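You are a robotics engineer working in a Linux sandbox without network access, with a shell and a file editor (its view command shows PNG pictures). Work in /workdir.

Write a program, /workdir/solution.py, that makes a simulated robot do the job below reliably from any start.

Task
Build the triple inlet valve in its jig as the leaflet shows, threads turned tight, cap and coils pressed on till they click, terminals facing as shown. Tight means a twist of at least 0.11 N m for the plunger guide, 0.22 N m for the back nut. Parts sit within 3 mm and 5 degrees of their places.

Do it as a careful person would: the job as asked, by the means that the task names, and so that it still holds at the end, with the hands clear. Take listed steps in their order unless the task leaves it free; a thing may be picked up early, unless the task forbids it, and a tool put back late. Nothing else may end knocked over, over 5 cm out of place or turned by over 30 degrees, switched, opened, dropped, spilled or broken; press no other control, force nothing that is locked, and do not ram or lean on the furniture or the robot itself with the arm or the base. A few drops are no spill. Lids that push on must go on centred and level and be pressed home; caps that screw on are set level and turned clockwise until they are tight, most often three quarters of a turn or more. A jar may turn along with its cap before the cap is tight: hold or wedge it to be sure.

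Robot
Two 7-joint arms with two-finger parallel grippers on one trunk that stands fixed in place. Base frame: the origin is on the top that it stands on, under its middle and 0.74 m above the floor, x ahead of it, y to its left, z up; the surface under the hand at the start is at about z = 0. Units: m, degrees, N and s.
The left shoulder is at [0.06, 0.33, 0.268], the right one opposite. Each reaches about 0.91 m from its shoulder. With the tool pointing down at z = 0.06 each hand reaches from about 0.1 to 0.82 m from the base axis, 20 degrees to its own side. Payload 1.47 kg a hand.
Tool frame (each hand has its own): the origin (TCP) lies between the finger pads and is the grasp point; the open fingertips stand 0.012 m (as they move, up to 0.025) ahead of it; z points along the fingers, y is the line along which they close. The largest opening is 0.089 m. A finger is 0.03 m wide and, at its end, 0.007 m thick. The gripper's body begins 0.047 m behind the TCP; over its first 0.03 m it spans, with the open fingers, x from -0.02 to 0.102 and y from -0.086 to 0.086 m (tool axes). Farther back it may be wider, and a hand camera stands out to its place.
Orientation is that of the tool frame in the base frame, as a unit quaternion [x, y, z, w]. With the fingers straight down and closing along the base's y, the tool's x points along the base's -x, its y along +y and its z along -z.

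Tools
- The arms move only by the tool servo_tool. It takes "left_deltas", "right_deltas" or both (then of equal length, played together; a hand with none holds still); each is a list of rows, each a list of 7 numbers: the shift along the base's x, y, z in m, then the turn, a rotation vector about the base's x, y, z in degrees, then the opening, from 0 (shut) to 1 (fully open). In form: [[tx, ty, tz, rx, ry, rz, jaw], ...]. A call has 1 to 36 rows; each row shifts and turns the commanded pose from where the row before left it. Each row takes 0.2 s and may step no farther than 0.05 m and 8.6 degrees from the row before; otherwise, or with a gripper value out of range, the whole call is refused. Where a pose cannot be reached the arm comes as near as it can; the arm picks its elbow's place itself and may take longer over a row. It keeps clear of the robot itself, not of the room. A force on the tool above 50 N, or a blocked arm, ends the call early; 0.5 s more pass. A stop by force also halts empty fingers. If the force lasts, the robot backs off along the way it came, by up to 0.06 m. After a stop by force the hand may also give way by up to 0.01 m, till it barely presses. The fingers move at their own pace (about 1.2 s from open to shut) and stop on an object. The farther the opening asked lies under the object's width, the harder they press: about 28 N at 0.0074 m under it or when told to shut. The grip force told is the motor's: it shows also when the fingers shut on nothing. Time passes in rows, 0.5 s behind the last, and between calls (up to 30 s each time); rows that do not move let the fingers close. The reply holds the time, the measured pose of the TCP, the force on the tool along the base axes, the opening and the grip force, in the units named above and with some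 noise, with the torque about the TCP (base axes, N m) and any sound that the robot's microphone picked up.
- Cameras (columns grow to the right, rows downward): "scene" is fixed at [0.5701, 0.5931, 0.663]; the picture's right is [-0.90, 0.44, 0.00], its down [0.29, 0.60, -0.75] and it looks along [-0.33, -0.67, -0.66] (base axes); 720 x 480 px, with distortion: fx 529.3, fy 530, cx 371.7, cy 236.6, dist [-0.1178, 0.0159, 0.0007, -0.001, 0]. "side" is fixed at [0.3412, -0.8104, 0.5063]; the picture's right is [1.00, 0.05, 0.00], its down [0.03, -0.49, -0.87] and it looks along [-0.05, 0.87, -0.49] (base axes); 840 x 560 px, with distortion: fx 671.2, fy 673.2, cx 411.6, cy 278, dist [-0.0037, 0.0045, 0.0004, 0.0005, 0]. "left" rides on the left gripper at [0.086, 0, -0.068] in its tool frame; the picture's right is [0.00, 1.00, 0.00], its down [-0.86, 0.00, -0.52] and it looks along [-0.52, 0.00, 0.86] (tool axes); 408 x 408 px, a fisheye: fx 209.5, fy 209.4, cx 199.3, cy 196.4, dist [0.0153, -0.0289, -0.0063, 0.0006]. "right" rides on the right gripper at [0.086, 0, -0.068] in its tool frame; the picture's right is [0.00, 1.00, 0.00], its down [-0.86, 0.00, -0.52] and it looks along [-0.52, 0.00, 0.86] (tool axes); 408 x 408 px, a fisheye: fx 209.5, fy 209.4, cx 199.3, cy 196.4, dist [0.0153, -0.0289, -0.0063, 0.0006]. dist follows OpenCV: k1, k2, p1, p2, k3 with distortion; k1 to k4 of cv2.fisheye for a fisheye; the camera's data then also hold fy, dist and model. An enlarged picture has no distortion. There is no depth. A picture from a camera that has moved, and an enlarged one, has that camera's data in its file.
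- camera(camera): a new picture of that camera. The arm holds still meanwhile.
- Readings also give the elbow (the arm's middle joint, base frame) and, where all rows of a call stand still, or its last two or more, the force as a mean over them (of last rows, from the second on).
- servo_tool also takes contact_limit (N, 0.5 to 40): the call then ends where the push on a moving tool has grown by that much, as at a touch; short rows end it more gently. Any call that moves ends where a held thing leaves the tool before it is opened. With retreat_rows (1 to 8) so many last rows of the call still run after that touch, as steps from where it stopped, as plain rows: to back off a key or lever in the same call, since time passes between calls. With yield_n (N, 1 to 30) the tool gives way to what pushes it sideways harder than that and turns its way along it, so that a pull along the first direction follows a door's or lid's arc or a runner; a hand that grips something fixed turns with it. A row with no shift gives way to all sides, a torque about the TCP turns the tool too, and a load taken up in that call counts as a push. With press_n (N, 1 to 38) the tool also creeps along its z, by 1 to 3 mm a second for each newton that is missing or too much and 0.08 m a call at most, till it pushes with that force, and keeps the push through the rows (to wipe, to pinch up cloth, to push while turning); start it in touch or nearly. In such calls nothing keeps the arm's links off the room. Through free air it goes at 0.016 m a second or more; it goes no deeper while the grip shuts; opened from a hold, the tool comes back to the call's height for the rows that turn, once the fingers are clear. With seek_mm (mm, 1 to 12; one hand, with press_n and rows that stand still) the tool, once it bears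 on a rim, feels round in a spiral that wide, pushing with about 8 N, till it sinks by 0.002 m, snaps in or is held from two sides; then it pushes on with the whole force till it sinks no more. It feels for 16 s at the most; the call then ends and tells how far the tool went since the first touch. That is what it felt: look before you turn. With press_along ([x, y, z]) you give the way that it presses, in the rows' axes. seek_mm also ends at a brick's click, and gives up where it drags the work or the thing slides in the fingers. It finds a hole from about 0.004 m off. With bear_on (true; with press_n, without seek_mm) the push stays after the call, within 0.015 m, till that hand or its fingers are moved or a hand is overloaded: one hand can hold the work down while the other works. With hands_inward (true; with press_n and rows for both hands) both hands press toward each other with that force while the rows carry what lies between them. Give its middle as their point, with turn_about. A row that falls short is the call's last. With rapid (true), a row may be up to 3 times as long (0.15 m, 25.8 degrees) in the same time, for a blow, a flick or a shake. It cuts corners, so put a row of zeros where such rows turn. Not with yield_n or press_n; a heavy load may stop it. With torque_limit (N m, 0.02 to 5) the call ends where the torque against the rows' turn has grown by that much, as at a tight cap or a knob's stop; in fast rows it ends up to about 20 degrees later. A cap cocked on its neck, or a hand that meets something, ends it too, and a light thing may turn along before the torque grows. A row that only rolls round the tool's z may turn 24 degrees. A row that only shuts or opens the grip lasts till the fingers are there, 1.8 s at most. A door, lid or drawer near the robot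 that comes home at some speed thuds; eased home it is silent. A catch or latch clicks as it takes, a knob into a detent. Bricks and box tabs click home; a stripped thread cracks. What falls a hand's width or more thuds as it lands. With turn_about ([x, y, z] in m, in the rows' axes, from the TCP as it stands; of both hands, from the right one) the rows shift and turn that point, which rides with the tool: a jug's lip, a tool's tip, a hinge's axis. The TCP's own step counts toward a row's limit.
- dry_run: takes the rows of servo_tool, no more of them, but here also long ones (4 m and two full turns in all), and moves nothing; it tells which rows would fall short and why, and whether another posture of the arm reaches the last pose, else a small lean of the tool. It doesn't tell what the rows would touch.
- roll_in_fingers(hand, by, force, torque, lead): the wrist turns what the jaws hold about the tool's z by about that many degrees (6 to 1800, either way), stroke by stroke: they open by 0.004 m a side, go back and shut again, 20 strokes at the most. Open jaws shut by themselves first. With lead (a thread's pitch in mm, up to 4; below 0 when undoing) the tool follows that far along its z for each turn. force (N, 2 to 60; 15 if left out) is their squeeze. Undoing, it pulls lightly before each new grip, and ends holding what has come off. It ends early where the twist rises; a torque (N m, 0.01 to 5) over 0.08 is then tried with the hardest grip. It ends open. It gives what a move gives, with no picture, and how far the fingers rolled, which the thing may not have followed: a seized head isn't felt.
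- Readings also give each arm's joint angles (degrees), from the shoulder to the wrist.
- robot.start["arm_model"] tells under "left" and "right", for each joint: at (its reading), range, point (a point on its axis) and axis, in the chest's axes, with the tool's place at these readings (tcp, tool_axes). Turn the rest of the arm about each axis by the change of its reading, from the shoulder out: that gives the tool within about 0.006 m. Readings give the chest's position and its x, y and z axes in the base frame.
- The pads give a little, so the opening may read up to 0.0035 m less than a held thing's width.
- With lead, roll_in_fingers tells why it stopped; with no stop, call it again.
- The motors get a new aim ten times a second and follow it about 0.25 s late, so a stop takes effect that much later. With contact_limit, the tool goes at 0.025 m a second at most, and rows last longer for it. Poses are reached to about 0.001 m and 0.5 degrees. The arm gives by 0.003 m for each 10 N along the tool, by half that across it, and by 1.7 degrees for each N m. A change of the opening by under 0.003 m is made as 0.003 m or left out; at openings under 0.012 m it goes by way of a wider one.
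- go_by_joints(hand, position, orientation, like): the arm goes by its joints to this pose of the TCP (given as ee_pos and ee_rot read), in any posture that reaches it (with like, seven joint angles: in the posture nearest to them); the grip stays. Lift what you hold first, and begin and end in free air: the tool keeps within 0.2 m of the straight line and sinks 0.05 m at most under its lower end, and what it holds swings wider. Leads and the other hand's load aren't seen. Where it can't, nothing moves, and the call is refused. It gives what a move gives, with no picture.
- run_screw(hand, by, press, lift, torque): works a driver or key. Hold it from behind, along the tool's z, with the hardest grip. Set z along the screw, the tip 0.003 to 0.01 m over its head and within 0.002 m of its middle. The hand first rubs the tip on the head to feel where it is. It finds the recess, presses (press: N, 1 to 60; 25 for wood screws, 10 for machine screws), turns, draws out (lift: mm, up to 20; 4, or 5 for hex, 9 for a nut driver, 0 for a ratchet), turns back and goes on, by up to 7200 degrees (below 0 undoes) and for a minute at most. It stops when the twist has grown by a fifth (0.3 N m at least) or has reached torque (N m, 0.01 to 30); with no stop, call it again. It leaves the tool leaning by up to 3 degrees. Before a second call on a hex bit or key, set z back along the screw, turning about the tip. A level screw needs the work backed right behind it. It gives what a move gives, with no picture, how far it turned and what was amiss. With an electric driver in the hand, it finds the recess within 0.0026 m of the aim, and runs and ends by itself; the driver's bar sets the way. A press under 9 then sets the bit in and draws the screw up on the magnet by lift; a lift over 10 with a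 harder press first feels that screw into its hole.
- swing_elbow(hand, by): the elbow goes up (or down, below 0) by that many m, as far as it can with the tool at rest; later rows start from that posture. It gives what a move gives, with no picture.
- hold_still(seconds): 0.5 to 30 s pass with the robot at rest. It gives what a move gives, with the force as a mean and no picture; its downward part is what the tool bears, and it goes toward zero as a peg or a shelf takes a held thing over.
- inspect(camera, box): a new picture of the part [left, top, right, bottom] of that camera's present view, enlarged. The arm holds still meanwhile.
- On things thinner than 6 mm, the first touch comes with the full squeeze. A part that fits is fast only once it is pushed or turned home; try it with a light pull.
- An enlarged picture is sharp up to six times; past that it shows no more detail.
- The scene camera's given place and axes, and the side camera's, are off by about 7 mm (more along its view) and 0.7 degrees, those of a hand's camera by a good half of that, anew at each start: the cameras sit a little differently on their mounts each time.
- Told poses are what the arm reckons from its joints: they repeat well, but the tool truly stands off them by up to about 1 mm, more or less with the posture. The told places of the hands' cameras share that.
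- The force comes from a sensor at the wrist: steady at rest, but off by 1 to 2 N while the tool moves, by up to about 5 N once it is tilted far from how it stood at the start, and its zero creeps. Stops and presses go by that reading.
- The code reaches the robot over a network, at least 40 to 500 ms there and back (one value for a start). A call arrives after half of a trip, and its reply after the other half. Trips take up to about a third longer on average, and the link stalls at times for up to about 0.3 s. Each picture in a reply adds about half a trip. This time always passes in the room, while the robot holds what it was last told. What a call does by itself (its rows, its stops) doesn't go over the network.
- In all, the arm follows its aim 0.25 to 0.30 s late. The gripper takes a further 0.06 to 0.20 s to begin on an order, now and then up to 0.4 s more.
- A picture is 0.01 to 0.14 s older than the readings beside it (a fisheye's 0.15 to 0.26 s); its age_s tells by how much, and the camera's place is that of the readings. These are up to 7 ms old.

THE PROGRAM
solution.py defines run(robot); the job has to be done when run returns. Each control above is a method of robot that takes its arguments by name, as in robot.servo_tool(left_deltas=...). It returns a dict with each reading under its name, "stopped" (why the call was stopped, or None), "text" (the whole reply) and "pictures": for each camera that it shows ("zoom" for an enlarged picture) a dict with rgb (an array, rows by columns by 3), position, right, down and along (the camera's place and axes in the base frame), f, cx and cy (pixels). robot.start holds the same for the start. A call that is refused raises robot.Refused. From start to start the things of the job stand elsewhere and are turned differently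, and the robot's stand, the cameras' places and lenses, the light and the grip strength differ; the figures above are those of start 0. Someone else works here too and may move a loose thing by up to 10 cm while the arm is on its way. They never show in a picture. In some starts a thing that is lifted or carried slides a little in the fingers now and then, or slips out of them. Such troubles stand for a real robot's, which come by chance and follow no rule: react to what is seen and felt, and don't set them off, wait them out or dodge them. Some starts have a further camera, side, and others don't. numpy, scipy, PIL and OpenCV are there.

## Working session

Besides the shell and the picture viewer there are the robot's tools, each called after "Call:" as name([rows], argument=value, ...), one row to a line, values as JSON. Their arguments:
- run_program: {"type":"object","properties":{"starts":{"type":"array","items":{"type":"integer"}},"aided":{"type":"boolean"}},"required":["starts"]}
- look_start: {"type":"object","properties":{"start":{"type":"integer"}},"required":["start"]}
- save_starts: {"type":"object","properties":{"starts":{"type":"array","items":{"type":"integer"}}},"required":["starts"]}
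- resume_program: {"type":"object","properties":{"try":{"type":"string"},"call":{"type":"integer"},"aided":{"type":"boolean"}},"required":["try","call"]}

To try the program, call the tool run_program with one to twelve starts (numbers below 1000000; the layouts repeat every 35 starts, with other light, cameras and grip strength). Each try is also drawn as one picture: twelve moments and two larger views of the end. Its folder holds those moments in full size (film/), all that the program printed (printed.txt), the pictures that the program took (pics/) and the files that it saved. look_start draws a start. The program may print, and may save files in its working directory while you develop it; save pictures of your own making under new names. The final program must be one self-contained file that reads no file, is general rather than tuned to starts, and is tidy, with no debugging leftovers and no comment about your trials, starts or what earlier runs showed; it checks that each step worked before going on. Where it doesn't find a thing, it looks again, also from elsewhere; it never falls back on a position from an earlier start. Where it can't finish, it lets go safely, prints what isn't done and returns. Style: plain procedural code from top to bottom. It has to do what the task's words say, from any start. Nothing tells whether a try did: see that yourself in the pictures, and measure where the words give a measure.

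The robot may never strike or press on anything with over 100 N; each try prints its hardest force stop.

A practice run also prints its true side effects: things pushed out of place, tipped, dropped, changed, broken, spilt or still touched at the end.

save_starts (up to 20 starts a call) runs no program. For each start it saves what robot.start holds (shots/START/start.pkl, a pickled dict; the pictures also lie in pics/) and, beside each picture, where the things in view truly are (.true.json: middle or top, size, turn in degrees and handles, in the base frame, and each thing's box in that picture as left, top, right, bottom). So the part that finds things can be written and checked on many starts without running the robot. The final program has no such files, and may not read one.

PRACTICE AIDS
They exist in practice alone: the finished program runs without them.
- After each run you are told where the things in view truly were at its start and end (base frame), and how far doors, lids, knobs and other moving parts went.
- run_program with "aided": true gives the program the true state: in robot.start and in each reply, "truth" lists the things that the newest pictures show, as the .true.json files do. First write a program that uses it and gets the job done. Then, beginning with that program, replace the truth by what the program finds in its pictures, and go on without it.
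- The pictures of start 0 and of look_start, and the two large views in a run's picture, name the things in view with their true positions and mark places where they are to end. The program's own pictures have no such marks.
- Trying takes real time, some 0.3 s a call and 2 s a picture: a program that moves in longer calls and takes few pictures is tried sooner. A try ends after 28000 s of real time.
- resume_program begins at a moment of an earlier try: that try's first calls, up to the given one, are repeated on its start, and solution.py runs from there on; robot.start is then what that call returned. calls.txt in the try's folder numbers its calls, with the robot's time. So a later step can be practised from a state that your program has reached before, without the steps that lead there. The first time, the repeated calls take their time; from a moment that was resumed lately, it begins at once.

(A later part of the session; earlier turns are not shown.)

```bash
cd /workdir; cat src/a_head.py src/e_map.py src/f_arm.py; cat dev/tp.py
```

```text
"""Builds the triple inlet valve in its jig, with the two hand cameras as the only eyes.

Lengths are in mm and angles in degrees; a pose is a 4 x 4 matrix in the base frame.
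"""
import functools
import itertools

import cv2
import numpy as np
from scipy import ndimage
from scipy.optimize import least_squares
from scipy.spatial.transform import Rotation


# ---------------------------------------------------------------- poses

def pose(at=(0, 0, 0), rotation=np.eye(3)):
    T = np.eye(4)
    T[:3, :3], T[:3, 3] = rotation, at
    return T


def turn(x=0.0, y=0.0, z=0.0):
    return Rotation.from_rotvec([x, y, z], degrees=True).as_matrix()


def turn_of(rotation):
    return Rotation.from_matrix(rotation[:3, :3]).as_rotvec(degrees=True)


def apply(T, points):
    return np.asarray(points, float) @ T[:3, :3].T + T[:3, 3]


def shifted(T, by):
    return pose(T[:3, 3] + by, T[:3, :3])


def yaw_of(T):
    return np.degrees(np.arctan2(T[1, 0], T[0, 0]))


def wrap(angle):
    return (angle + 180) % 360 - 180


def unit(v):
    return v / (np.linalg.norm(v, axis=-1, keepdims=True) + 1e-9)


inverse, norm = np.linalg.inv, np.linalg.norm
UP = np.array([0.0, 0.0, 1.0])


# ---------------------------------------------------------------- room for the hand

SHOULDER = dict(left=np.array([60.0, 330.0]), right=np.array([60.0, -330.0]))
POSTS = (*SHOULDER.values(), np.array([-30.0, 0.0]))
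TRAVEL_HEIGHT, HOVER, CLEAR = 330.0, 55.0, 10.0
MAP = {}  # charts of the bench, and lists of places: where things got lost, not to be used, and looked at in vain


def note_ground(pics):
    """Notes where these pictures show bare mat and where paper, and takes the mat's outline for the bench's."""
    for pic in pics:
        mat, seen = from_above(pic, AIR, 0)
        MAP['bare'] = MAP.get('bare', False) | (mat > 0.5)
        if pic['tool'] is not None:
            MAP['views'] = MAP.get('views', 0.01) + seen
            MAP['bright'] = MAP.get('bright', 0) + from_above(pic, PAPER, 0)[0]
    labels = ndimage.label(cv2.erode(cv2.morphologyEx(np.uint8(MAP['bare']), cv2.MORPH_CLOSE, disc(2)), disc(12)))[0]
    inside = np.argwhere((labels > 0) & (np.bincount(labels.ravel())[labels] > 1500))
    corners = np.vstack([inside, np.transpose(map_cells(MAP['robot'])) // CELL])[:, ::-1]
    MAP['bench'] = cv2.fillConvexPoly(np.zeros(labels.shape, np.uint8), cv2.convexHull(np.int32(corners)), 1) > 0


def map_clutter():
    """Gives a height to all ground that is neither bare mat nor a known thing: bins with their jutting rims,
    the sloping leaflet, the walls."""
    heights = np.zeros(GROUND.shape[:2], np.float32)
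    for jig in all_of('jig'):
        known = MAP['known'] = MAP.get('known', False) | (cv2.dilate(heights_of(THINGS), disc(8))[::CELL, ::CELL] > 0)
        near_robot = (GROUND[..., 0] < 60) & (abs(GROUND[..., 1]) < 450)
        taken = cv2.morphologyEx(np.uint8(~(MAP['bare'] | known | near_robot)), cv2.MORPH_OPEN, disc(2))
        depth = ndimage.distance_transform_edt(cv2.morphologyEx(taken, cv2.MORPH_CLOSE, disc(3))) * CELL
        labels, count = ndimage.label(depth > 0)
        heights = np.clip(3.5 * ndimage.maximum(depth, labels, np.arange(count + 1)), 35, 160)[labels]
        solid = np.float32(depth > 0)
        paper = (cv2.blur(solid * np.float32(MAP['bright'] / MAP['views']), (81, 81)) > 0.25 * cv2.blur(solid, (81, 81))) & (heights > 100)
        ahead = cv2.line(np.zeros((141, 141), np.float32), (70, 70), np.int32(70.5 - 70 * jig['pose'][1::-1, 0]), 1)
        slope = 2.4 * CELL * 70 * cv2.filter2D(solid * paper, -1, ahead / ahead.sum())
        rims = cv2.dilate(np.float32(heights * solid * (heights > 100) * ~paper), disc(13))
        heights = np.maximum(solid * np.minimum(np.maximum(heights * ~paper, 20 + slope), 290), rims)
    heights[~MAP['bench']] = 1000
    MAP['clutter'] = np.float32(np.kron(heights, np.ones((CELL, CELL))))
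    map_room()


def charts(heights):
    """A height map as it is, a little wider for the fingers, and generous for the rest of the hand."""
    return dict(exact=heights, tight=cv2.dilate(heights, disc(2)), loose=cv2.dilate(cv2.dilate(heights, disc(2)), disc(6)))


BOOM, UNDER_BOOM = charts(heights_of([dict(kind='boom', pose=pose())])), 82.0


def map_room(but=None):
    """Height maps of all that stands about but the mast's boom, which the fingers can reach under."""
    MAP.update(charts(np.maximum(MAP['clutter'], heights_of([t for t in THINGS if t is not but and t['kind'] != 'boom']))))


def tip_ahead(width):
    """How far the fingertips stand ahead of the TCP; they swing back as they open."""
    return np.sqrt(55 ** 2 - (width / 2 - 9) ** 2) - 29.8


def box_points(xs, ys, zs, step):
    axes = [np.linspace(a, b, int(abs(b - a) / step) + 2) for a, b in (xs, ys, zs)]
    points = np.stack(np.meshgrid(*axes, indexing='ij'), -1)
    shell = np.ones(points.shape[:3], bool)
    shell[1:-1, 1:-1, 1:-1] = False
    return points[shell]


HAND_BODY = np.vstack([box_points(*box, 11) for box in (
    ((-26, 26), (-52, 52), (-70, -47)), ((-38, 38), (-52, 52), (-150, -70)), ((-58, -33), (-17, 17), (-118, -80)),
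    ((72, 108), (-18, 18), (-97, -63)), ((37, 90), (-8, 8), (-125, -90)), ((-42, 42), (-42, 42), (-300, -150)))])


@functools.lru_cache(200)
def hand_points(width, opening=None):
    """Points of the fingers, as they close from an opening to a width, and of the rest of the hand."""
    inner, outer, tip = width / 2, (opening or width) / 2, tip_ahead(width)
    finger = np.vstack([box_points((-13.5, 13.5), (inner, outer + 7), (tip - 3, tip), 3),
                        box_points((-15.5, 15.5), (inner, outer + 7), (tip - 41, tip - 2.5), 3.5),
                        box_points((-9, 9), (outer + 7, outer + 13.5), (tip - 45, tip - 8), 4)])
    knuckle = np.vstack([box_points((-14, 14), (outer, outer + 20 + 12 * k), (tip - 53 - 11 * k, tip - 42 - 11 * k), 11)
                         for k in range(3)])
    return np.vstack([finger, finger * [1, -1, 1]]), np.vstack([knuckle, knuckle * [1, -1, 1], HAND_BODY])


def gap_under(T, points, chart):
    points = apply(T, points)
    cells, z = map_cells(points), points[:, 2]
    return (z - np.maximum(MAP[chart][cells], BOOM[chart][cells] * (z > UNDER_BOOM))).min()


def meets_boom(T, points, chart):
    points = apply(T, points)
    return ((points[:, 2] > UNDER_BOOM + 4 * (chart == 'exact')) & (points[:, 2] < BOOM[chart][map_cells(points)])).any()


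def above(T, height=HOVER):
    return shifted(T, height * UP)


def hover_over(T, width):
    """The pose that the hand comes from and goes back to: a little up, then back along the fingers as far as is free."""
    (fingers, rest), hover = hand_points(width), T
    least = min(gap_under(T, rest, 'loose'), 8)
    for farther in (above(T, CLEAR) @ pose((0, 0, -back)) for back in np.linspace(0, HOVER - CLEAR, 10)):
        if meets_boom(farther, fingers, 'tight') or gap_under(farther, rest, 'loose') < least:
            break
        hover = farther
    return hover


def spare_room(T, shape):
    """How much lower the hand could go; under 0, how much higher it would have to be."""
    return min(gap_under(T, shape[0], 'tight') - 1.2, gap_under(T, shape[1], 'loose') - 8)


def has_room(T, shape):
    return spare_room(T, shape) > 0


def down(heading, lean=0.0):
    """The tool's rotation with its camera towards heading; a positive lean raises the camera's side."""
    return turn(z=heading) @ turn(x=180) @ turn(y=lean)


def stance(hand, T):
    """A tool pose as the wrist's bearing and distance from the shoulder, the TCP's height, twist and lean."""
    out = apply(T, (0, 0, -240))[:2] - SHOULDER[hand]
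    bearing = np.degrees(np.arctan2(out[1], out[0]))
    twist = wrap(np.degrees(np.arctan2(T[1, 1], T[0, 1])) + 90 - bearing)
    return np.array([bearing, norm(out), T[2, 3], twist, np.degrees(np.arctan2(T[2, 0], -T[2, 2]))])


def from_stance(hand, values):
    bearing, distance, height, twist, lean = values
    R = down(bearing + twist, lean)
    return pose(np.r_[SHOULDER[hand] + distance * turn(z=bearing)[:2, 0] + 240 * R[:2, 2], height], R)


def column_gap(T):
    """Roughly how much nearer to an arm's column the robot would let the gripper come."""
    out = min((T[:2, 3] - column for column in SHOULDER.values()), key=norm)
    return norm(out) - 95 - 42 * (unit(out) @ T[:2, 1]) ** 4


def comfortable(hand, T):
    bearing, distance, _, twist, _ = stance(hand, T)
    return (abs(bearing) < 150 and 175 < distance < 740 and abs(twist) < 163
            and column_gap(T) > -8 and stance(other(hand), T)[1] > 135)


def route(hand, start, goal, points, wound=0.0):
    """Waypoints that swing round the shoulder, lifted to clear whatever lies below; None if walled in.
    wound is the twist that the wrist's own joint tells at the start."""
    a, b = stance(hand, start), stance(hand, goal)
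    if min(abs(a[3]), abs(wound)) > 110:
        a[3] = wound + wrap(a[3] - wound)
    length = max(np.radians(abs(b[0] - a[0])) * max(a[1], b[1]), norm(goal[:2, 3] - start[:2, 3]),
                 2.5 * abs(b[3] + b[0] - a[3] - a[0]), 3.5 * abs(b[4] - a[4]))
    if length < 4:
        return [goal]
    count = int(length / 20) + 2
    way = [start] + [from_stance(hand, a + (b - a) * k / count) for k in range(1, count)] + [goal]
    heights = np.array([T[2, 3] + max(0.0, min(22, length) - gap_under(T, points, 'loose' if length > 12 else 'tight'))
                        for T in way])
    heights = ndimage.maximum_filter1d(heights, 3)
    heights = np.max([h - 20 * abs(np.arange(count + 1) - k) for k, h in enumerate(heights)], 0)
    way = [shifted(T, UP * (h - T[2, 3])) for T, h in zip(way, heights)]
    climbs = [shifted(T, UP * rise) for T, h in ((start, heights[0]), (goal, heights[-1])) for rise in np.arange(15, h - T[2, 3], 15)]
    if heights.max() > max(start[2, 3], goal[2, 3], TRAVEL_HEIGHT) + 1 or any(meets_boom(T, points, 'exact') for T in way + climbs):
        return None
    return way + [goal]


# ---------------------------------------------------------------- moving and looking

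HANDS = ('left', 'right')
SIDE_OF = dict(left=1, right=-1)
FULL_OPENING = 88.7
ARM = dict(left={}, right={})  # the newest readings, the opening asked, the camera's mount and the thing held
LINK = {}


class Setback(Exception):
    """A step did not go as planned; the job looks again and goes on from what it finds."""


def note(reply):
    """Keeps the readings. The aim is the commanded pose, drawn only part of the way to each measured one."""
    for hand in HANDS:
        ARM[hand].update(pose=pose(1000 * np.array(reply[hand + '_ee_pos']),
                                   Rotation.from_quat(reply[hand + '_ee_rot']).as_matrix()),
                         width=1000 * reply[hand + '_gripper_width'], grip=reply[hand + '_gripper_force'],
                         elbow=1000 * np.array(reply[hand + '_elbow']), joints=reply[hand + '_joint angles'])
        measured, aim = ARM[hand]['pose'], ARM[hand].get('aim', pose())
        miss = measured[:3, 3] - aim[:3, 3]
        ARM[hand]['aim'] = shifted(measured, -0.7 * miss * (norm(miss) < 1.6 and not reply.get('stopped')))
    LINK['clicked'] |= any(sound in str(reply.get('heard')) for sound in ('snap', 'click'))
    return reply


def told_eye(picture):
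    axes = Rotation.from_matrix(np.column_stack([picture[k] for k in ('right', 'down', 'along')])).as_matrix()
    return pose(1000 * np.array(picture['position']), axes)


def straightened(shot):
    """A whole picture of any camera, without its lens's distortion."""
    lens = np.array([[shot['f'], 0, shot['cx']], [0, shot['fy'], shot['cy']], [0, 0, 1]])
    if shot['model'] == 'fisheye':
        f, rgb = 120.0, cv2.fisheye.undistortImage(shot['rgb'], lens, shot['dist'], Knew=np.c_[np.eye(3, 2) * 120, lens[:, 2]])
    else:
        f, rgb = shot['f'], cv2.undistort(shot['rgb'], lens, shot['dist'])
    return dict(rgb=rgb, f=f, centre=lens[:2, 2], eye=told_eye(shot), tool=None)


def connect(robot):
    LINK.update(robot=robot, clicked=False, setbacks=0)
    note(robot.start)
    for hand, arm in ARM.items():
        lens = robot.start['pictures'][hand]
        arm.update(lens=lens, mount=inverse(arm['pose']) @ told_eye(lens), calibrated=False, jaw=FULL_OPENING, held=None,
                   failed=[])
    THINGS[:] = [dict(kind=kind, pose=pose(), score=1.0, loose=False) for kind in ('mast', 'boom')] + [
        dict(kind='column', pose=pose((*SHOULDER[hand], 0)), score=1.0, loose=False) for hand in HANDS]
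    MAP.clear()
    MAP.update(lost=[], taken=[], empty=[])
    MAP['robot'] = np.vstack([apply(arm['pose'], HAND_BODY * 1.25) for arm in ARM.values()])
    note_ground([straightened(shot) for shot in robot.start['pictures'].values()])
    map_clutter()


def rows_along(hand, way, step, twist):
    rows, last = [], ARM[hand]['aim']
    for T in way:
        shift, spin = T[:3, 3] - last[:3, 3], turn_of(T[:3, :3] @ last[:3, :3].T)
        count = int(np.ceil(max(norm(shift) / step, norm(spin) / twist) - 1e-4))
        if count:
            rows += [[*map(float, shift / count / 1000), *map(float, spin / count), ARM[hand]['jaw'] / FULL_OPENING]] * count
            last = T
    return rows


def still(hand, count):
    return [[0.0] * 6 + [ARM[hand]['jaw'] / FULL_OPENING]] * count


def play(hand, rows, **options):
    for k in range(0, len(rows), 36):
        reply = LINK['robot'].servo_tool(**{hand + '_deltas': rows[k:k + 36]}, **options)
        aim = ARM[hand]['aim'] = shifted(ARM[hand]['aim'], 1000 * np.sum(rows[k:k + 36], 0)[:3])
        note(reply)
        if 'out of reach' in reply['text'] and norm((aim - ARM[hand]['pose'])[:3, 3]) > 2.5:
            reply = dict(reply, stopped='it fell short')
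        if reply['stopped']:
            break
    return reply


def move(hand, way, step=30.0, rest=1, **options):
    return play(hand, rows_along(hand, way, step, 8) + still(hand, rest), **options)


def set_opening(hand, width):
    ARM[hand]['jaw'] = float(np.clip(width, 0, FULL_OPENING))
    for _ in range(3):
        if not play(hand, still(hand, 2))['stopped']:
            break


def bulk(hand, width=None):
    """All points that travel with the tool, with the fingers as they are or this far apart."""
    held = ARM[hand]['held']
    fingers, rest = hand_points(width or max(ARM[hand]['width'], ARM[hand]['jaw']))
    load = [apply(held['in_hand'], MODELS[held['kind']]['rough'])] if held else []
    return np.vstack([fingers[::3], rest] + load)


def raised(hand, T):
    return above(T, max(0.0, 15 - gap_under(T, bulk(hand), 'loose')))


def draw_up(hand):
    here = ARM[hand]['pose']
    return move(hand, [above(here, CLEAR), hover_over(here, ARM[hand]['width'])], step=15, rest=0)


def way_round(hand, stops, width=None):
    """A way through these poses that the room allows, or None."""
    way, points, wound = [ARM[hand]['pose']], bulk(hand, width), SIDE_OF[hand] * ARM[hand]['joints'][6]
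    for stop in stops:
        leg = route(hand, way[-1], stop, points, wound * (len(way) == 1))
        if leg is None:
            return None
        way += leg
    return way


def sidesteps(hand, T):
    """The stops that a way may make next to one of its ends: none, one farther from the robot, one drawn in."""
    out = min((T[:3, 3] * (1, 1, 0) - (*post, 0) for post in POSTS), key=norm)
    bearing, _, _, twist, _ = stance(hand, T)
    return [[], [raised(hand, shifted(T, 90 * unit(out)))], [from_stance(hand, (bearing, 215, TRAVEL_HEIGHT, twist / 2, 0))]]


def objection(hand, way, width=None):
    """Asks the robot whether the arm can follow these waypoints from where it stands; gives '' if it can."""
    bends = [0.0] + [norm(a[:3, 3] - 2 * b[:3, 3] + c[:3, 3]) + 9 * (k % 3 == 0)
                     for k, (a, b, c) in enumerate(zip(way, way[1:], way[2:]))] + [1e9]
    rows = rows_along(hand, [way[k] for k in sorted(np.argsort(bends[-len(way):])[-30:])], 1000, 120)
    rows = [row[:6] + [min(width / FULL_OPENING, 1.0)] if width else row for row in rows]
    try:
        text = LINK['robot'].dry_run(**{hand + '_deltas': rows[:36]})['text'] if rows else ''
    except LINK['robot'].Refused as refusal:
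        return str(refusal)
    return text if 'fall short' in text else ''


def way_to(hand, goal, then=(), width=None):
    """The simplest way that the room allows and the arm can follow, going on to the poses of then; or None."""
    leaving, coming = sidesteps(hand, ARM[hand]['pose']), sidesteps(hand, goal)
    for i, j in ((0, 0), (1, 0), (0, 1), (1, 1), (2, 2), (1, 2), (2, 1)):
        way = way_round(hand, leaving[i] + coming[j] + [goal], width)
        why_not = objection(hand, way + list(then), width) if way else 'no room'
        if not why_not:
            return way
        if then and 'no clear posture' in why_not:
            break
    return None


def follow(hand, way, rest):
    """Goes along a way. The elbow wanders to the side meanwhile, where it would meet the robot, so it is raised again."""
    arm, stopped = ARM[hand], move(hand, way, rest=rest)['stopped']
    if stopped or norm((arm['pose'] - way[-1])[:3, 3]) > 6:
        raise Setback('the %s hand did not arrive: %s' % (hand, stopped or 'it fell short'))
    if abs(turn(z=stance(hand, arm['pose'])[0])[:2, 1] @ (arm['elbow'][:2] - SHOULDER[hand])) > 80:
        note(LINK['robot'].swing_elbow(hand=hand, by=0.3))
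        move(hand, way[-1:], rest=2)


def travel(hand, goal, rest=3):
    way = way_to(hand, goal)
    if way is None:
        raise Setback('there is no free way for the %s hand' % hand)
    follow(hand, way, rest)


def park(hand):
    """Takes a hand out of the other one's way, to the outermost place that the bench has room for."""
    for bearing in SIDE_OF[hand] * np.array([45, 70, 95, 20, 0, -20]):
        spot = from_stance(hand, (bearing, 280, TRAVEL_HEIGHT, -np.clip(bearing, -45, 45), 0))
        if norm(ARM[hand]['pose'] - spot) < 8:
            return
        way = way_to(hand, spot)
        if way:
            return follow(hand, way, 0)


def right_wrist(hand):
    """Brings a wrist that has flipped over back to its usual posture, high over open bench."""
    arm = ARM[hand]
    for bearing in SIDE_OF[hand] * np.array([0, -25, 25, -50, 50]):
        spot = from_stance(hand, (bearing, 320, 260, 0, 0))
        crowded = MAP['clutter'][::CELL, ::CELL][norm(GROUND - spot[:3, 3] * (1, 1, 0), axis=-1) < 260].max() > 180
        way = arm['joints'][5] < 0 and not crowded and way_to(hand, spot)
        if way:
            park(other(hand))
            follow(hand, way, 0)
        if way and arm['joints'][5] < 0:
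            note(LINK['robot'].go_by_joints(hand=hand, position=list(spot[:3, 3] / 1000), like=[*arm['joints'][:4], 0, 70, 0],
                                            orientation=list(Rotation.from_matrix(spot[:3, :3]).as_quat())))


def other(hand):
    return HANDS[1 - HANDS.index(hand)]


def picture(hand, box, suits=('small',)):
    arm = ARM[hand]
    shot = LINK['robot'].inspect(camera=hand, box=[float(v) for v in box])['pictures']['zoom']
    return dict(rgb=shot['rgb'], f=shot['f'], centre=np.array([shot['cx'], shot['cy']]), hand=hand, tool=arm['pose'],
                eye=arm['pose'] @ arm['mount'], width=arm['width'], suits=suits)


def close_up(hand, point, half, suits=('small',)):
    """An enlarged picture that shows at least half (mm) to each side of a point."""
    lens, q = ARM[hand]['lens'], apply(inverse(ARM[hand]['pose'] @ ARM[hand]['mount']), point)
    angle = np.arctan2(norm(q[:2]), q[2])
    radius = lens['f'] * angle * (1 + sum(k * angle ** (2 * n + 2) for n, k in enumerate(lens['dist'])))
    size = np.clip(lens['f'] * np.arctan(half / norm(q)), 30, 150)
    centre = np.clip(np.array([lens['cx'], lens['cy']]) + radius * unit(q[:2]), size, 407 - size)
    return picture(hand, np.r_[centre - size, centre + size], suits)


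def tiles(hand):
    return [picture(hand, (u, v, u + 115, v + 115)) for v in (45, 140) for u in (90, 195)] + [
        picture(hand, (85, 45, 315, 275), ('large',))]


def viewpoint(hand, point, heading, lean, distance):
    """The tool pose whose camera looks straight at a point from a distance."""
    eye = pose((0, 0, 0), down(heading, lean)) @ ARM[hand]['mount']
    return pose(point - distance * eye[:3, 2] - eye[:3, 3], down(heading, lean))


def bearing_of(hand, point):
    return np.degrees(np.arctan2(*(point[:2] - SHOULDER[hand])[::-1]))

# offline plan test: tp.py RUN STEP kind [x y]
exec(open('/workdir/dev/st.py').read())
def objection(hand,way,width=None): return ''
def park(hand): pass
LINK.update(setbacks=0)
def test(run,step,kinds):
    load_state(run,step)
    if not all_of('boom'): THINGS.insert(1,dict(kind='boom',pose=pose(),score=1.0,loose=False))
    for h in HANDS:
        ARM[h]['pose']=from_stance(h,(SIDE_OF[h]*45,280,330,-SIDE_OF[h]*45,0)); ARM[h]['joints']=[0]*7; ARM[h]['held']=None
    todo=[t for t in THINGS if t['kind'] in kinds and t['loose']]
    while todo:
        thing=todo.pop(0); thing['n']=thing.get('n',0)+1
        t0=time.time(); kind=thing['kind']; map_room(but=thing)
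        base=all_of('jig' if kind=='body' else 'body')[0]
        print(run,kind,middle_of(thing).round(),'up %.2f'%thing['pose'][2,2],end=' ')
        if thing['pose'][2,2]>0.98:
            place=PLACES[kind]; spot=[s for k,s in STEPS if k==kind][-1]
            bp=base['pose'] if not base['loose'] or kind=='body' else all_of('jig')[0]['pose']@pose((0,0,8))
            goals=[bp@pose((*spot,max(place['seat'],place['lowest'])),turn(z=yaw)) for yaw in place['yaws']]
            options=grasps(thing,GRIPS[kind][:1],[0],[0,5,-5])
            hand,held=plan(thing,options,goals,range(-60,61,30) if 'twist' in place else (0,))
            if hand: print('direct',hand,'%.1fs'%(time.time()-t0)); forget(thing); continue
        up=thing['pose'][2,:3]
        options=grasps(thing,GRIPS[kind],SHIFT_LEANS,SHIFT_SHIFTS)
        rests=np.array(LOOKS[kind]['rests']+LOOKS[kind]['odd'])
        for rest,gap in [*itertools.product(rests[:np.argmax(rests@up)],(0,) if kind in ('body','plunger','guide') else (0,4,8)),(up,0)]:
            goals=[above(g,gap) for g in rest_goals(kind,rest,middle_of(thing))]
            hand,held=plan(thing,options if goals else [],goals)
            if hand:
                T=thing['pose']@inverse(held['in_hand']); e=endings(hand,held,goals)[0][1]
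                print('shift',len(options),'rest',rest.round(1),'gap',gap,hand,'w',held['grip']['width'],'stance',stance(hand,T).round(),'hover',round(norm(hover_over(T,held['grip']['width']+8)-T)),'->',stance(hand,e).round(),'%.1fs'%(time.time()-t0))
                if rest is up: MAP['taken'].append(middle_of(thing))
                thing['pose']=above(endings(hand,held,goals)[0][0],-gap)
                if thing['n']<5: todo.insert(0,thing)
                break
        else: print('NONE',len(options),'%.1fs'%(time.time()-t0))
import re
m=re.search(r"GRIPS\[kind\], (\(.*?\)), (\(.*?\))\)",open('/workdir/src/i_handle.py').read()); SHIFT_LEANS,SHIFT_SHIFTS=eval(m[1]),eval(m[2])
if __name__=='__main__':
    for a in sys.argv[1:]:
        r,s,k=a.split(':'); test(r,int(s),k.split(','))
```

```bash
cd /workdir; cat src/i_handle.py src/z_run.py
```

```text
# ---------------------------------------------------------------- picking up and putting down

def evidence(thing, T, pic):
    """How many more of its edges the picture shows than it lacks, if the thing has this pose."""
    _, share, matches = fit(MODELS[thing['kind']], T, [pic], (1.5, 1.5, 0, 0, 0, 2), [blockers_in(pic, thing)], start=1.0)
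    return (share - 0.35) * sum(len(points) for points, *_ in matches)


def look_at(thing, hand):
    """Brings what is known of a loose thing and its neighbours up to date from a close picture."""
    kind, middle = thing['kind'], middle_of(thing)
    pic = close_up(hand, middle, MODELS[kind]['radius'] + 22)
    score, T = locate(kind, pic, thing['pose'], 8, thing)
    if score < SURE or thing.get('fallen'):
        score, T = max((score + 0.02, T), search(kind, [pic], middle, 15, True, thing), key=lambda s: s[0])
    if thing.pop('fallen', False) and BACK in LOOKS[kind]['odd'] and abs(T[2, 2]) > 0.9:
        T = max(T, resting(kind, T[:3, :3] @ turn(x=180), middle_of(dict(thing, pose=T))), key=lambda T: evidence(thing, T, pic))
    if score < LIKELY - 0.03:
        forget(thing)
        MAP['lost'].append(middle)
        MAP['empty'].append((kind, middle))
        raise Setback('the %s is not where it was seen' % kind)
    thing.update(pose=T, score=max(score, SURE + 0.01))
    for near in THINGS:
        if near['loose'] and near is not thing and in_frame(pic, project(pic, middle_of(near)), 40):
            score, T = locate(near['kind'], pic, near['pose'], 4, near)
            near['pose'] = T if score > LIKELY + 0.04 else near['pose']


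def fit_held(hand, slack, axes):
    """Where the picture shows the held thing, in the tool's frame, and the share of its edges that it shows."""
    held = ARM[hand]['held']
    model, expected = MODELS[held['kind']], ARM[hand]['pose'] @ held['in_hand']
    pic = close_up(hand, apply(expected, model['middle']), model['radius'] + 8)
    T, share, _ = fit(model, expected, [pic], slack, [finger_blockers(pic)], axes, start=1.0)
    return inverse(pic['tool']) @ T, share


def grips_it(hand):
    arm, grip = ARM[hand], ARM[hand]['held']['grip']
    return arm['grip'] > 0.8 and min(-5, 4 - grip['give']) < arm['width'] - grip['width'] < 2.8


def pick_up(thing, hand, held):
    """Looks once more, takes the thing and lifts it. Gives False, untouched, if the plan no longer suits it."""
    arm, grip, planned = ARM[hand], held['grip'], thing['pose']
    map_room()
    set_opening(hand, grip['width'] + 8)
    travel(hand, hover_over(planned @ inverse(held['in_hand']), arm['jaw']), rest=1)
    set_opening(hand, next((width for width in np.linspace(max(grip['width'] + 25, 55), arm['jaw'], 4)
                            if has_room(arm['pose'], hand_points(arm['jaw'], width))), arm['jaw']))
    look_at(thing, hand)
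    grasp = thing['pose'] @ inverse(held['in_hand'])
    map_room(but=thing)
    opening = next((grip['width'] + extra for extra in (14, 10, 7)
                    if has_room(above(grasp, 0.5), hand_points(grip['width'], grip['width'] + extra))), None)
    if opening is None or norm(turn_of(thing['pose'] @ inverse(planned))) > 12:
        return False
    set_opening(hand, opening)
    way = [above(grasp, CLEAR) @ pose((0, 0, -20)), above(grasp, CLEAR), grasp]
    if objection(hand, way) or move(hand, way, step=5, contact_limit=5)['stopped'] and arm['pose'][2, 3] > grasp[2, 3] + 1.5:
        arm['failed'].append(stance(hand, grasp))
        thing['fallen'] = True
        raise Setback('the hand did not get down to the %s' % thing['kind'])
    set_opening(hand, grip['width'] - grip['give'])
    forget(thing)
    arm['held'] = held
    held['in_hand'] = inverse(arm['pose']) @ thing['pose']
    held['in_hand'][1, 3] -= apply(held['in_hand'], grip['line']).mean(0)[1]
    if not grips_it(hand):
        MAP['empty'].append((thing['kind'], middle_of(thing)))
        raise Setback('the fingers did not close on the %s' % thing['kind'])
    yaw_slack = 3 if LOOKS[thing['kind']]['spin'] or abs(planned[2, 2]) < 0.9 else 0
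    held['in_hand'], held['share'] = fit_held(hand, (1.5, 1.5, 0, 0, 0, yaw_slack), np.eye(3))
    if draw_up(hand)['stopped'] or not grips_it(hand):
        raise Setback('the %s did not come up' % thing['kind'])
    map_room()
    return True


def has_slid(hand):
    """Compares the held thing's place in the fingers with where it was, and notes the new one if it has moved."""
    held, axes = ARM[hand]['held'], ARM[hand]['pose'][:3, :3]
    if not grips_it(hand):
        raise Setback('the %s slipped out of the fingers' % held['kind'])
    now, share = fit_held(hand, (2, 0.3, 0.3, 0, 3, 0), axes)
    corners = MODELS[held['kind']]['rough']
    slid = norm(apply(now, corners) - apply(held['in_hand'], corners), axis=1).mean() > 0.9 or share < 0.7 * held['share']
    if slid:
        held['in_hand'] = fit_held(hand, (4, 0.3, 4, 0, 10, 0), axes)[0]
    return slid


def let_go(hand, at):
    """Opens the fingers, notes the thing in this pose and draws the hand up."""
    arm = ARM[hand]
    held, arm['held'] = arm['held'], None
    thing = dict(kind=held['kind'], pose=at, score=1.0, loose=True)
    THINGS.append(thing)
    set_opening(hand, held['grip']['width'] + 6)
    draw_up(hand)
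    map_room()
    return thing


def put_down(hand, goals):
    """Sets the held thing on the mat in the handiest of these poses; gives None if the arm can serve none."""
    held = ARM[hand]['held']
    goal = goal_for(hand, held, goals, (0,), [])
    if goal is None:
        return None
    travel(hand, hover_over(goal @ inverse(held['in_hand']), held['grip']['width']))
    has_slid(hand)
    end = goal @ inverse(held['in_hand'])
    move(hand, [above(end, 15)])
    move(hand, [above(end, -2.5)], step=4, contact_limit=3)
    if ARM[hand]['pose'][2, 3] > end[2, 3] + 7:
        MAP['taken'].append(goal[:3, 3])
        raise Setback('something lies where the %s was to stand' % held['kind'])
    return let_go(hand, resting(held['kind'], goal[:3, :3], apply(goal, MODELS[held['kind']]['middle'])))


def rest_goals(kind, up, near):
    """Poses on free mat with this side up. What lies on its side is laid across the nearer arm's reach."""
    tipped, goals = rest_turns(kind, up)[0], []
    for spot in free_spots(near):
        outward = unit(min((spot[:2] - s for s in SHOULDER.values()), key=norm))
        turns = [turn(z=yaw) @ tipped for yaw in np.arange(0, 360, 20) + DICE.uniform(0, 20)]
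        goals += [resting(kind, R, spot) for R in turns if abs(up[2]) > 0.9 or abs(R[:2, 2] @ outward) < 0.5]
    return goals


def set_aside(hand):
    """Puts the held thing down on free mat, on the side that is nearest to how it hangs, or else where it lay."""
    held = ARM[hand]['held']
    now, looks = ARM[hand]['pose'] @ held['in_hand'], LOOKS[held['kind']]
    for up in sorted(np.array(looks['rests'] + looks['odd'], float), key=lambda r: -r @ now[2, :3]):
        thing = put_down(hand, rest_goals(held['kind'], up, now[:3, 3])) or put_down(hand, [held['home']])
        if thing:
            return thing
    raise Setback('there is no place to put the %s down' % held['kind'])


def shift(thing):
    """Turns the thing a step towards upright, or else takes it into the open; gives it as it then lies, or None.
    A squat thing may be let go with a small gap under it, where the fingertips reach lower than its foot."""
    kind, up = thing['kind'], thing['pose'][2, :3]
    map_room(but=thing)
    options = grasps(thing, GRIPS[kind], (0, 15, -15, 30, -30, 38, -37, 45, 52, 60), (0, 4, -4, 8, -8, 12, -12, 16, -16))
    rests = np.array(LOOKS[kind]['rests'] + LOOKS[kind]['odd'])
    gaps = (0,) if kind in ('body', 'plunger', 'guide') else (0, 4, 8)
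    for rest, gap in [*itertools.product(rests[:np.argmax(rests @ up)], gaps), (up, 0)]:
        if rest is up:
            MAP['taken'].append(middle_of(thing))
        goals = [above(goal, gap) for goal in rest_goals(kind, rest, middle_of(thing))]
        hand, held = plan(thing, options if goals else [], goals)
        if hand:
            return (put_down(hand, goals) or set_aside(hand)) if pick_up(thing, hand, held) else thing
    return None


def make_way(thing):
    """Moves a neighbour that may keep the hands from the thing."""
    def gap(t):
        return norm(middle_of(t) - middle_of(thing)) - MODELS[t['kind']]['radius']

    if not any(map(shift, sorted((t for t in THINGS if t['loose'] and t is not thing and gap(t) < 90), key=gap)[:3])):
        raise Setback('no hand can get at the %s' % thing['kind'])
    return thing


def fetch(thing, goals, sweep):
    """Ends holding the thing in its mounting grip; gives the hand and the goal that it can serve."""
    for _ in range(10):
        for hand in HANDS:
            right_wrist(hand)
        map_room(but=thing)
        options = grasps(thing, GRIPS[thing['kind']][:1], [0], [0, 5, -5]) if thing['pose'][2, 2] > 0.98 else []
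        hand, held = plan(thing, options, goals, sweep)
        if not hand:
            thing = shift(thing) or make_way(thing)
        elif pick_up(thing, hand, held):
            goal = goal_for(hand, held, goals, sweep, [])
            if goal is not None:
                return hand, goal
            thing = set_aside(hand)
    raise Setback('the %s could not be brought into a good grip' % thing['kind'])


def free_hands():
    """After a setback: draws the hands up, notes where a thing got lost and puts down what is still held."""
    for hand, arm in ARM.items():
        play(hand, still(hand, 2))
        if arm['held'] and not grips_it(hand):
            MAP['lost'].append(arm['pose'][:3, 3])
            set_opening(hand, max(arm['width'], arm['held']['grip']['width']) + 6)
            arm['held'] = None
        map_room()
        if gap_under(arm['pose'], bulk(hand), 'tight') < 25:
            draw_up(hand)
        if arm['held']:
            set_aside(hand)


# ---------------------------------------------------------------- the job

WHOLE_BENCH = (np.array([250.0, 0, 0]), 1000)


def missing():
    return [kind for kind in LOOKS if kind != 'stand' and len(all_of(kind)) < LOOKS[kind]['count']]


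def look_round():
    """Finds the jig, sets the cameras right on it, and then finds all the rest."""
    if not all_of('jig'):
        for hand in HANDS:
            move(hand, [above(ARM[hand]['pose'], TRAVEL_HEIGHT - ARM[hand]['pose'][2, 3])], rest=0)
        MAP['pictures'] = survey(*WHOLE_BENCH)
        find_things(MAP['pictures'], ['jig', 'body'])
    if not all_of('jig'):
        raise Setback('the jig is not to be seen')
    map_clutter()
    for hand in HANDS[::-1]:
        if not ARM[hand]['calibrated']:
            calibrate(hand)
    pics = MAP.pop('pictures')
    for pic in pics:
        pic['eye'] = pic['tool'] @ ARM[pic['hand']]['mount']
    for body in all_of('body'):
        forget(body)
    find_things(pics, list(LOOKS)[1:])
    map_clutter()
    if missing():
        look_again(*WHOLE_BENCH)


def look_again(around, reach):
    find_things(survey(around, reach), missing(), odd=True)
    map_clutter()


def next_part(kind):
    """A loose part of this kind, the least troublesome and nearest one; it looks again for what has gone astray."""
    while MAP['lost'] and missing():
        look_again(MAP['lost'][-1] * (1, 1, 0), 170)
        MAP['lost'].pop()
    MAP['lost'].clear()
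    if not all_of(kind, loose=True) and kind in missing():
        look_again(*WHOLE_BENCH)
    if not all_of(kind, loose=True):
        raise Setback('no loose %s is to be found' % kind)
    thing = min(all_of(kind, loose=True), key=lambda t: (t.get('tries', 0), norm(middle_of(t) - base_of(kind)['pose'][:3, 3])))
    thing['tries'] = thing.get('tries', 0) + 1
    return thing


def take_step(kind, spot):
    if not all(arm['calibrated'] for arm in ARM.values()):
        look_round()
    for thing in [t for t in THINGS if t['loose'] and floor_at(middle_of(t)) and kind == 'body' != t['kind'] and 'tries' not in t]:
        thing['tries'] = 0
        shift(thing)
    begun = [thing for thing in all_of(kind, loose=False) if not thing['done']]
    make_fast(begun[0] if begun else insert(next_part(kind), spot), spot)


def run(robot):
    connect(robot)
    steps = list(STEPS)
    while steps and LINK['setbacks'] < 8:
        try:
            if LINK['setbacks']:
                free_hands()
            take_step(*steps[0])
            steps, LINK['setbacks'] = steps[1:], 0
        except (Setback, robot.Refused) as trouble:
            LINK['setbacks'] += 1
            print('Setback with the %s: %s.' % (steps[0][0], trouble))
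    for _ in range(3):
        try:
            free_hands()
            for hand in HANDS:
                park(hand)
            break
        except (Setback, robot.Refused) as trouble:
            print('Setback in clearing the hands: %s.' % trouble)
    print('Not done: %s.' % ', '.join(kind for kind, _ in steps) if steps else 'The valve is built.')
```

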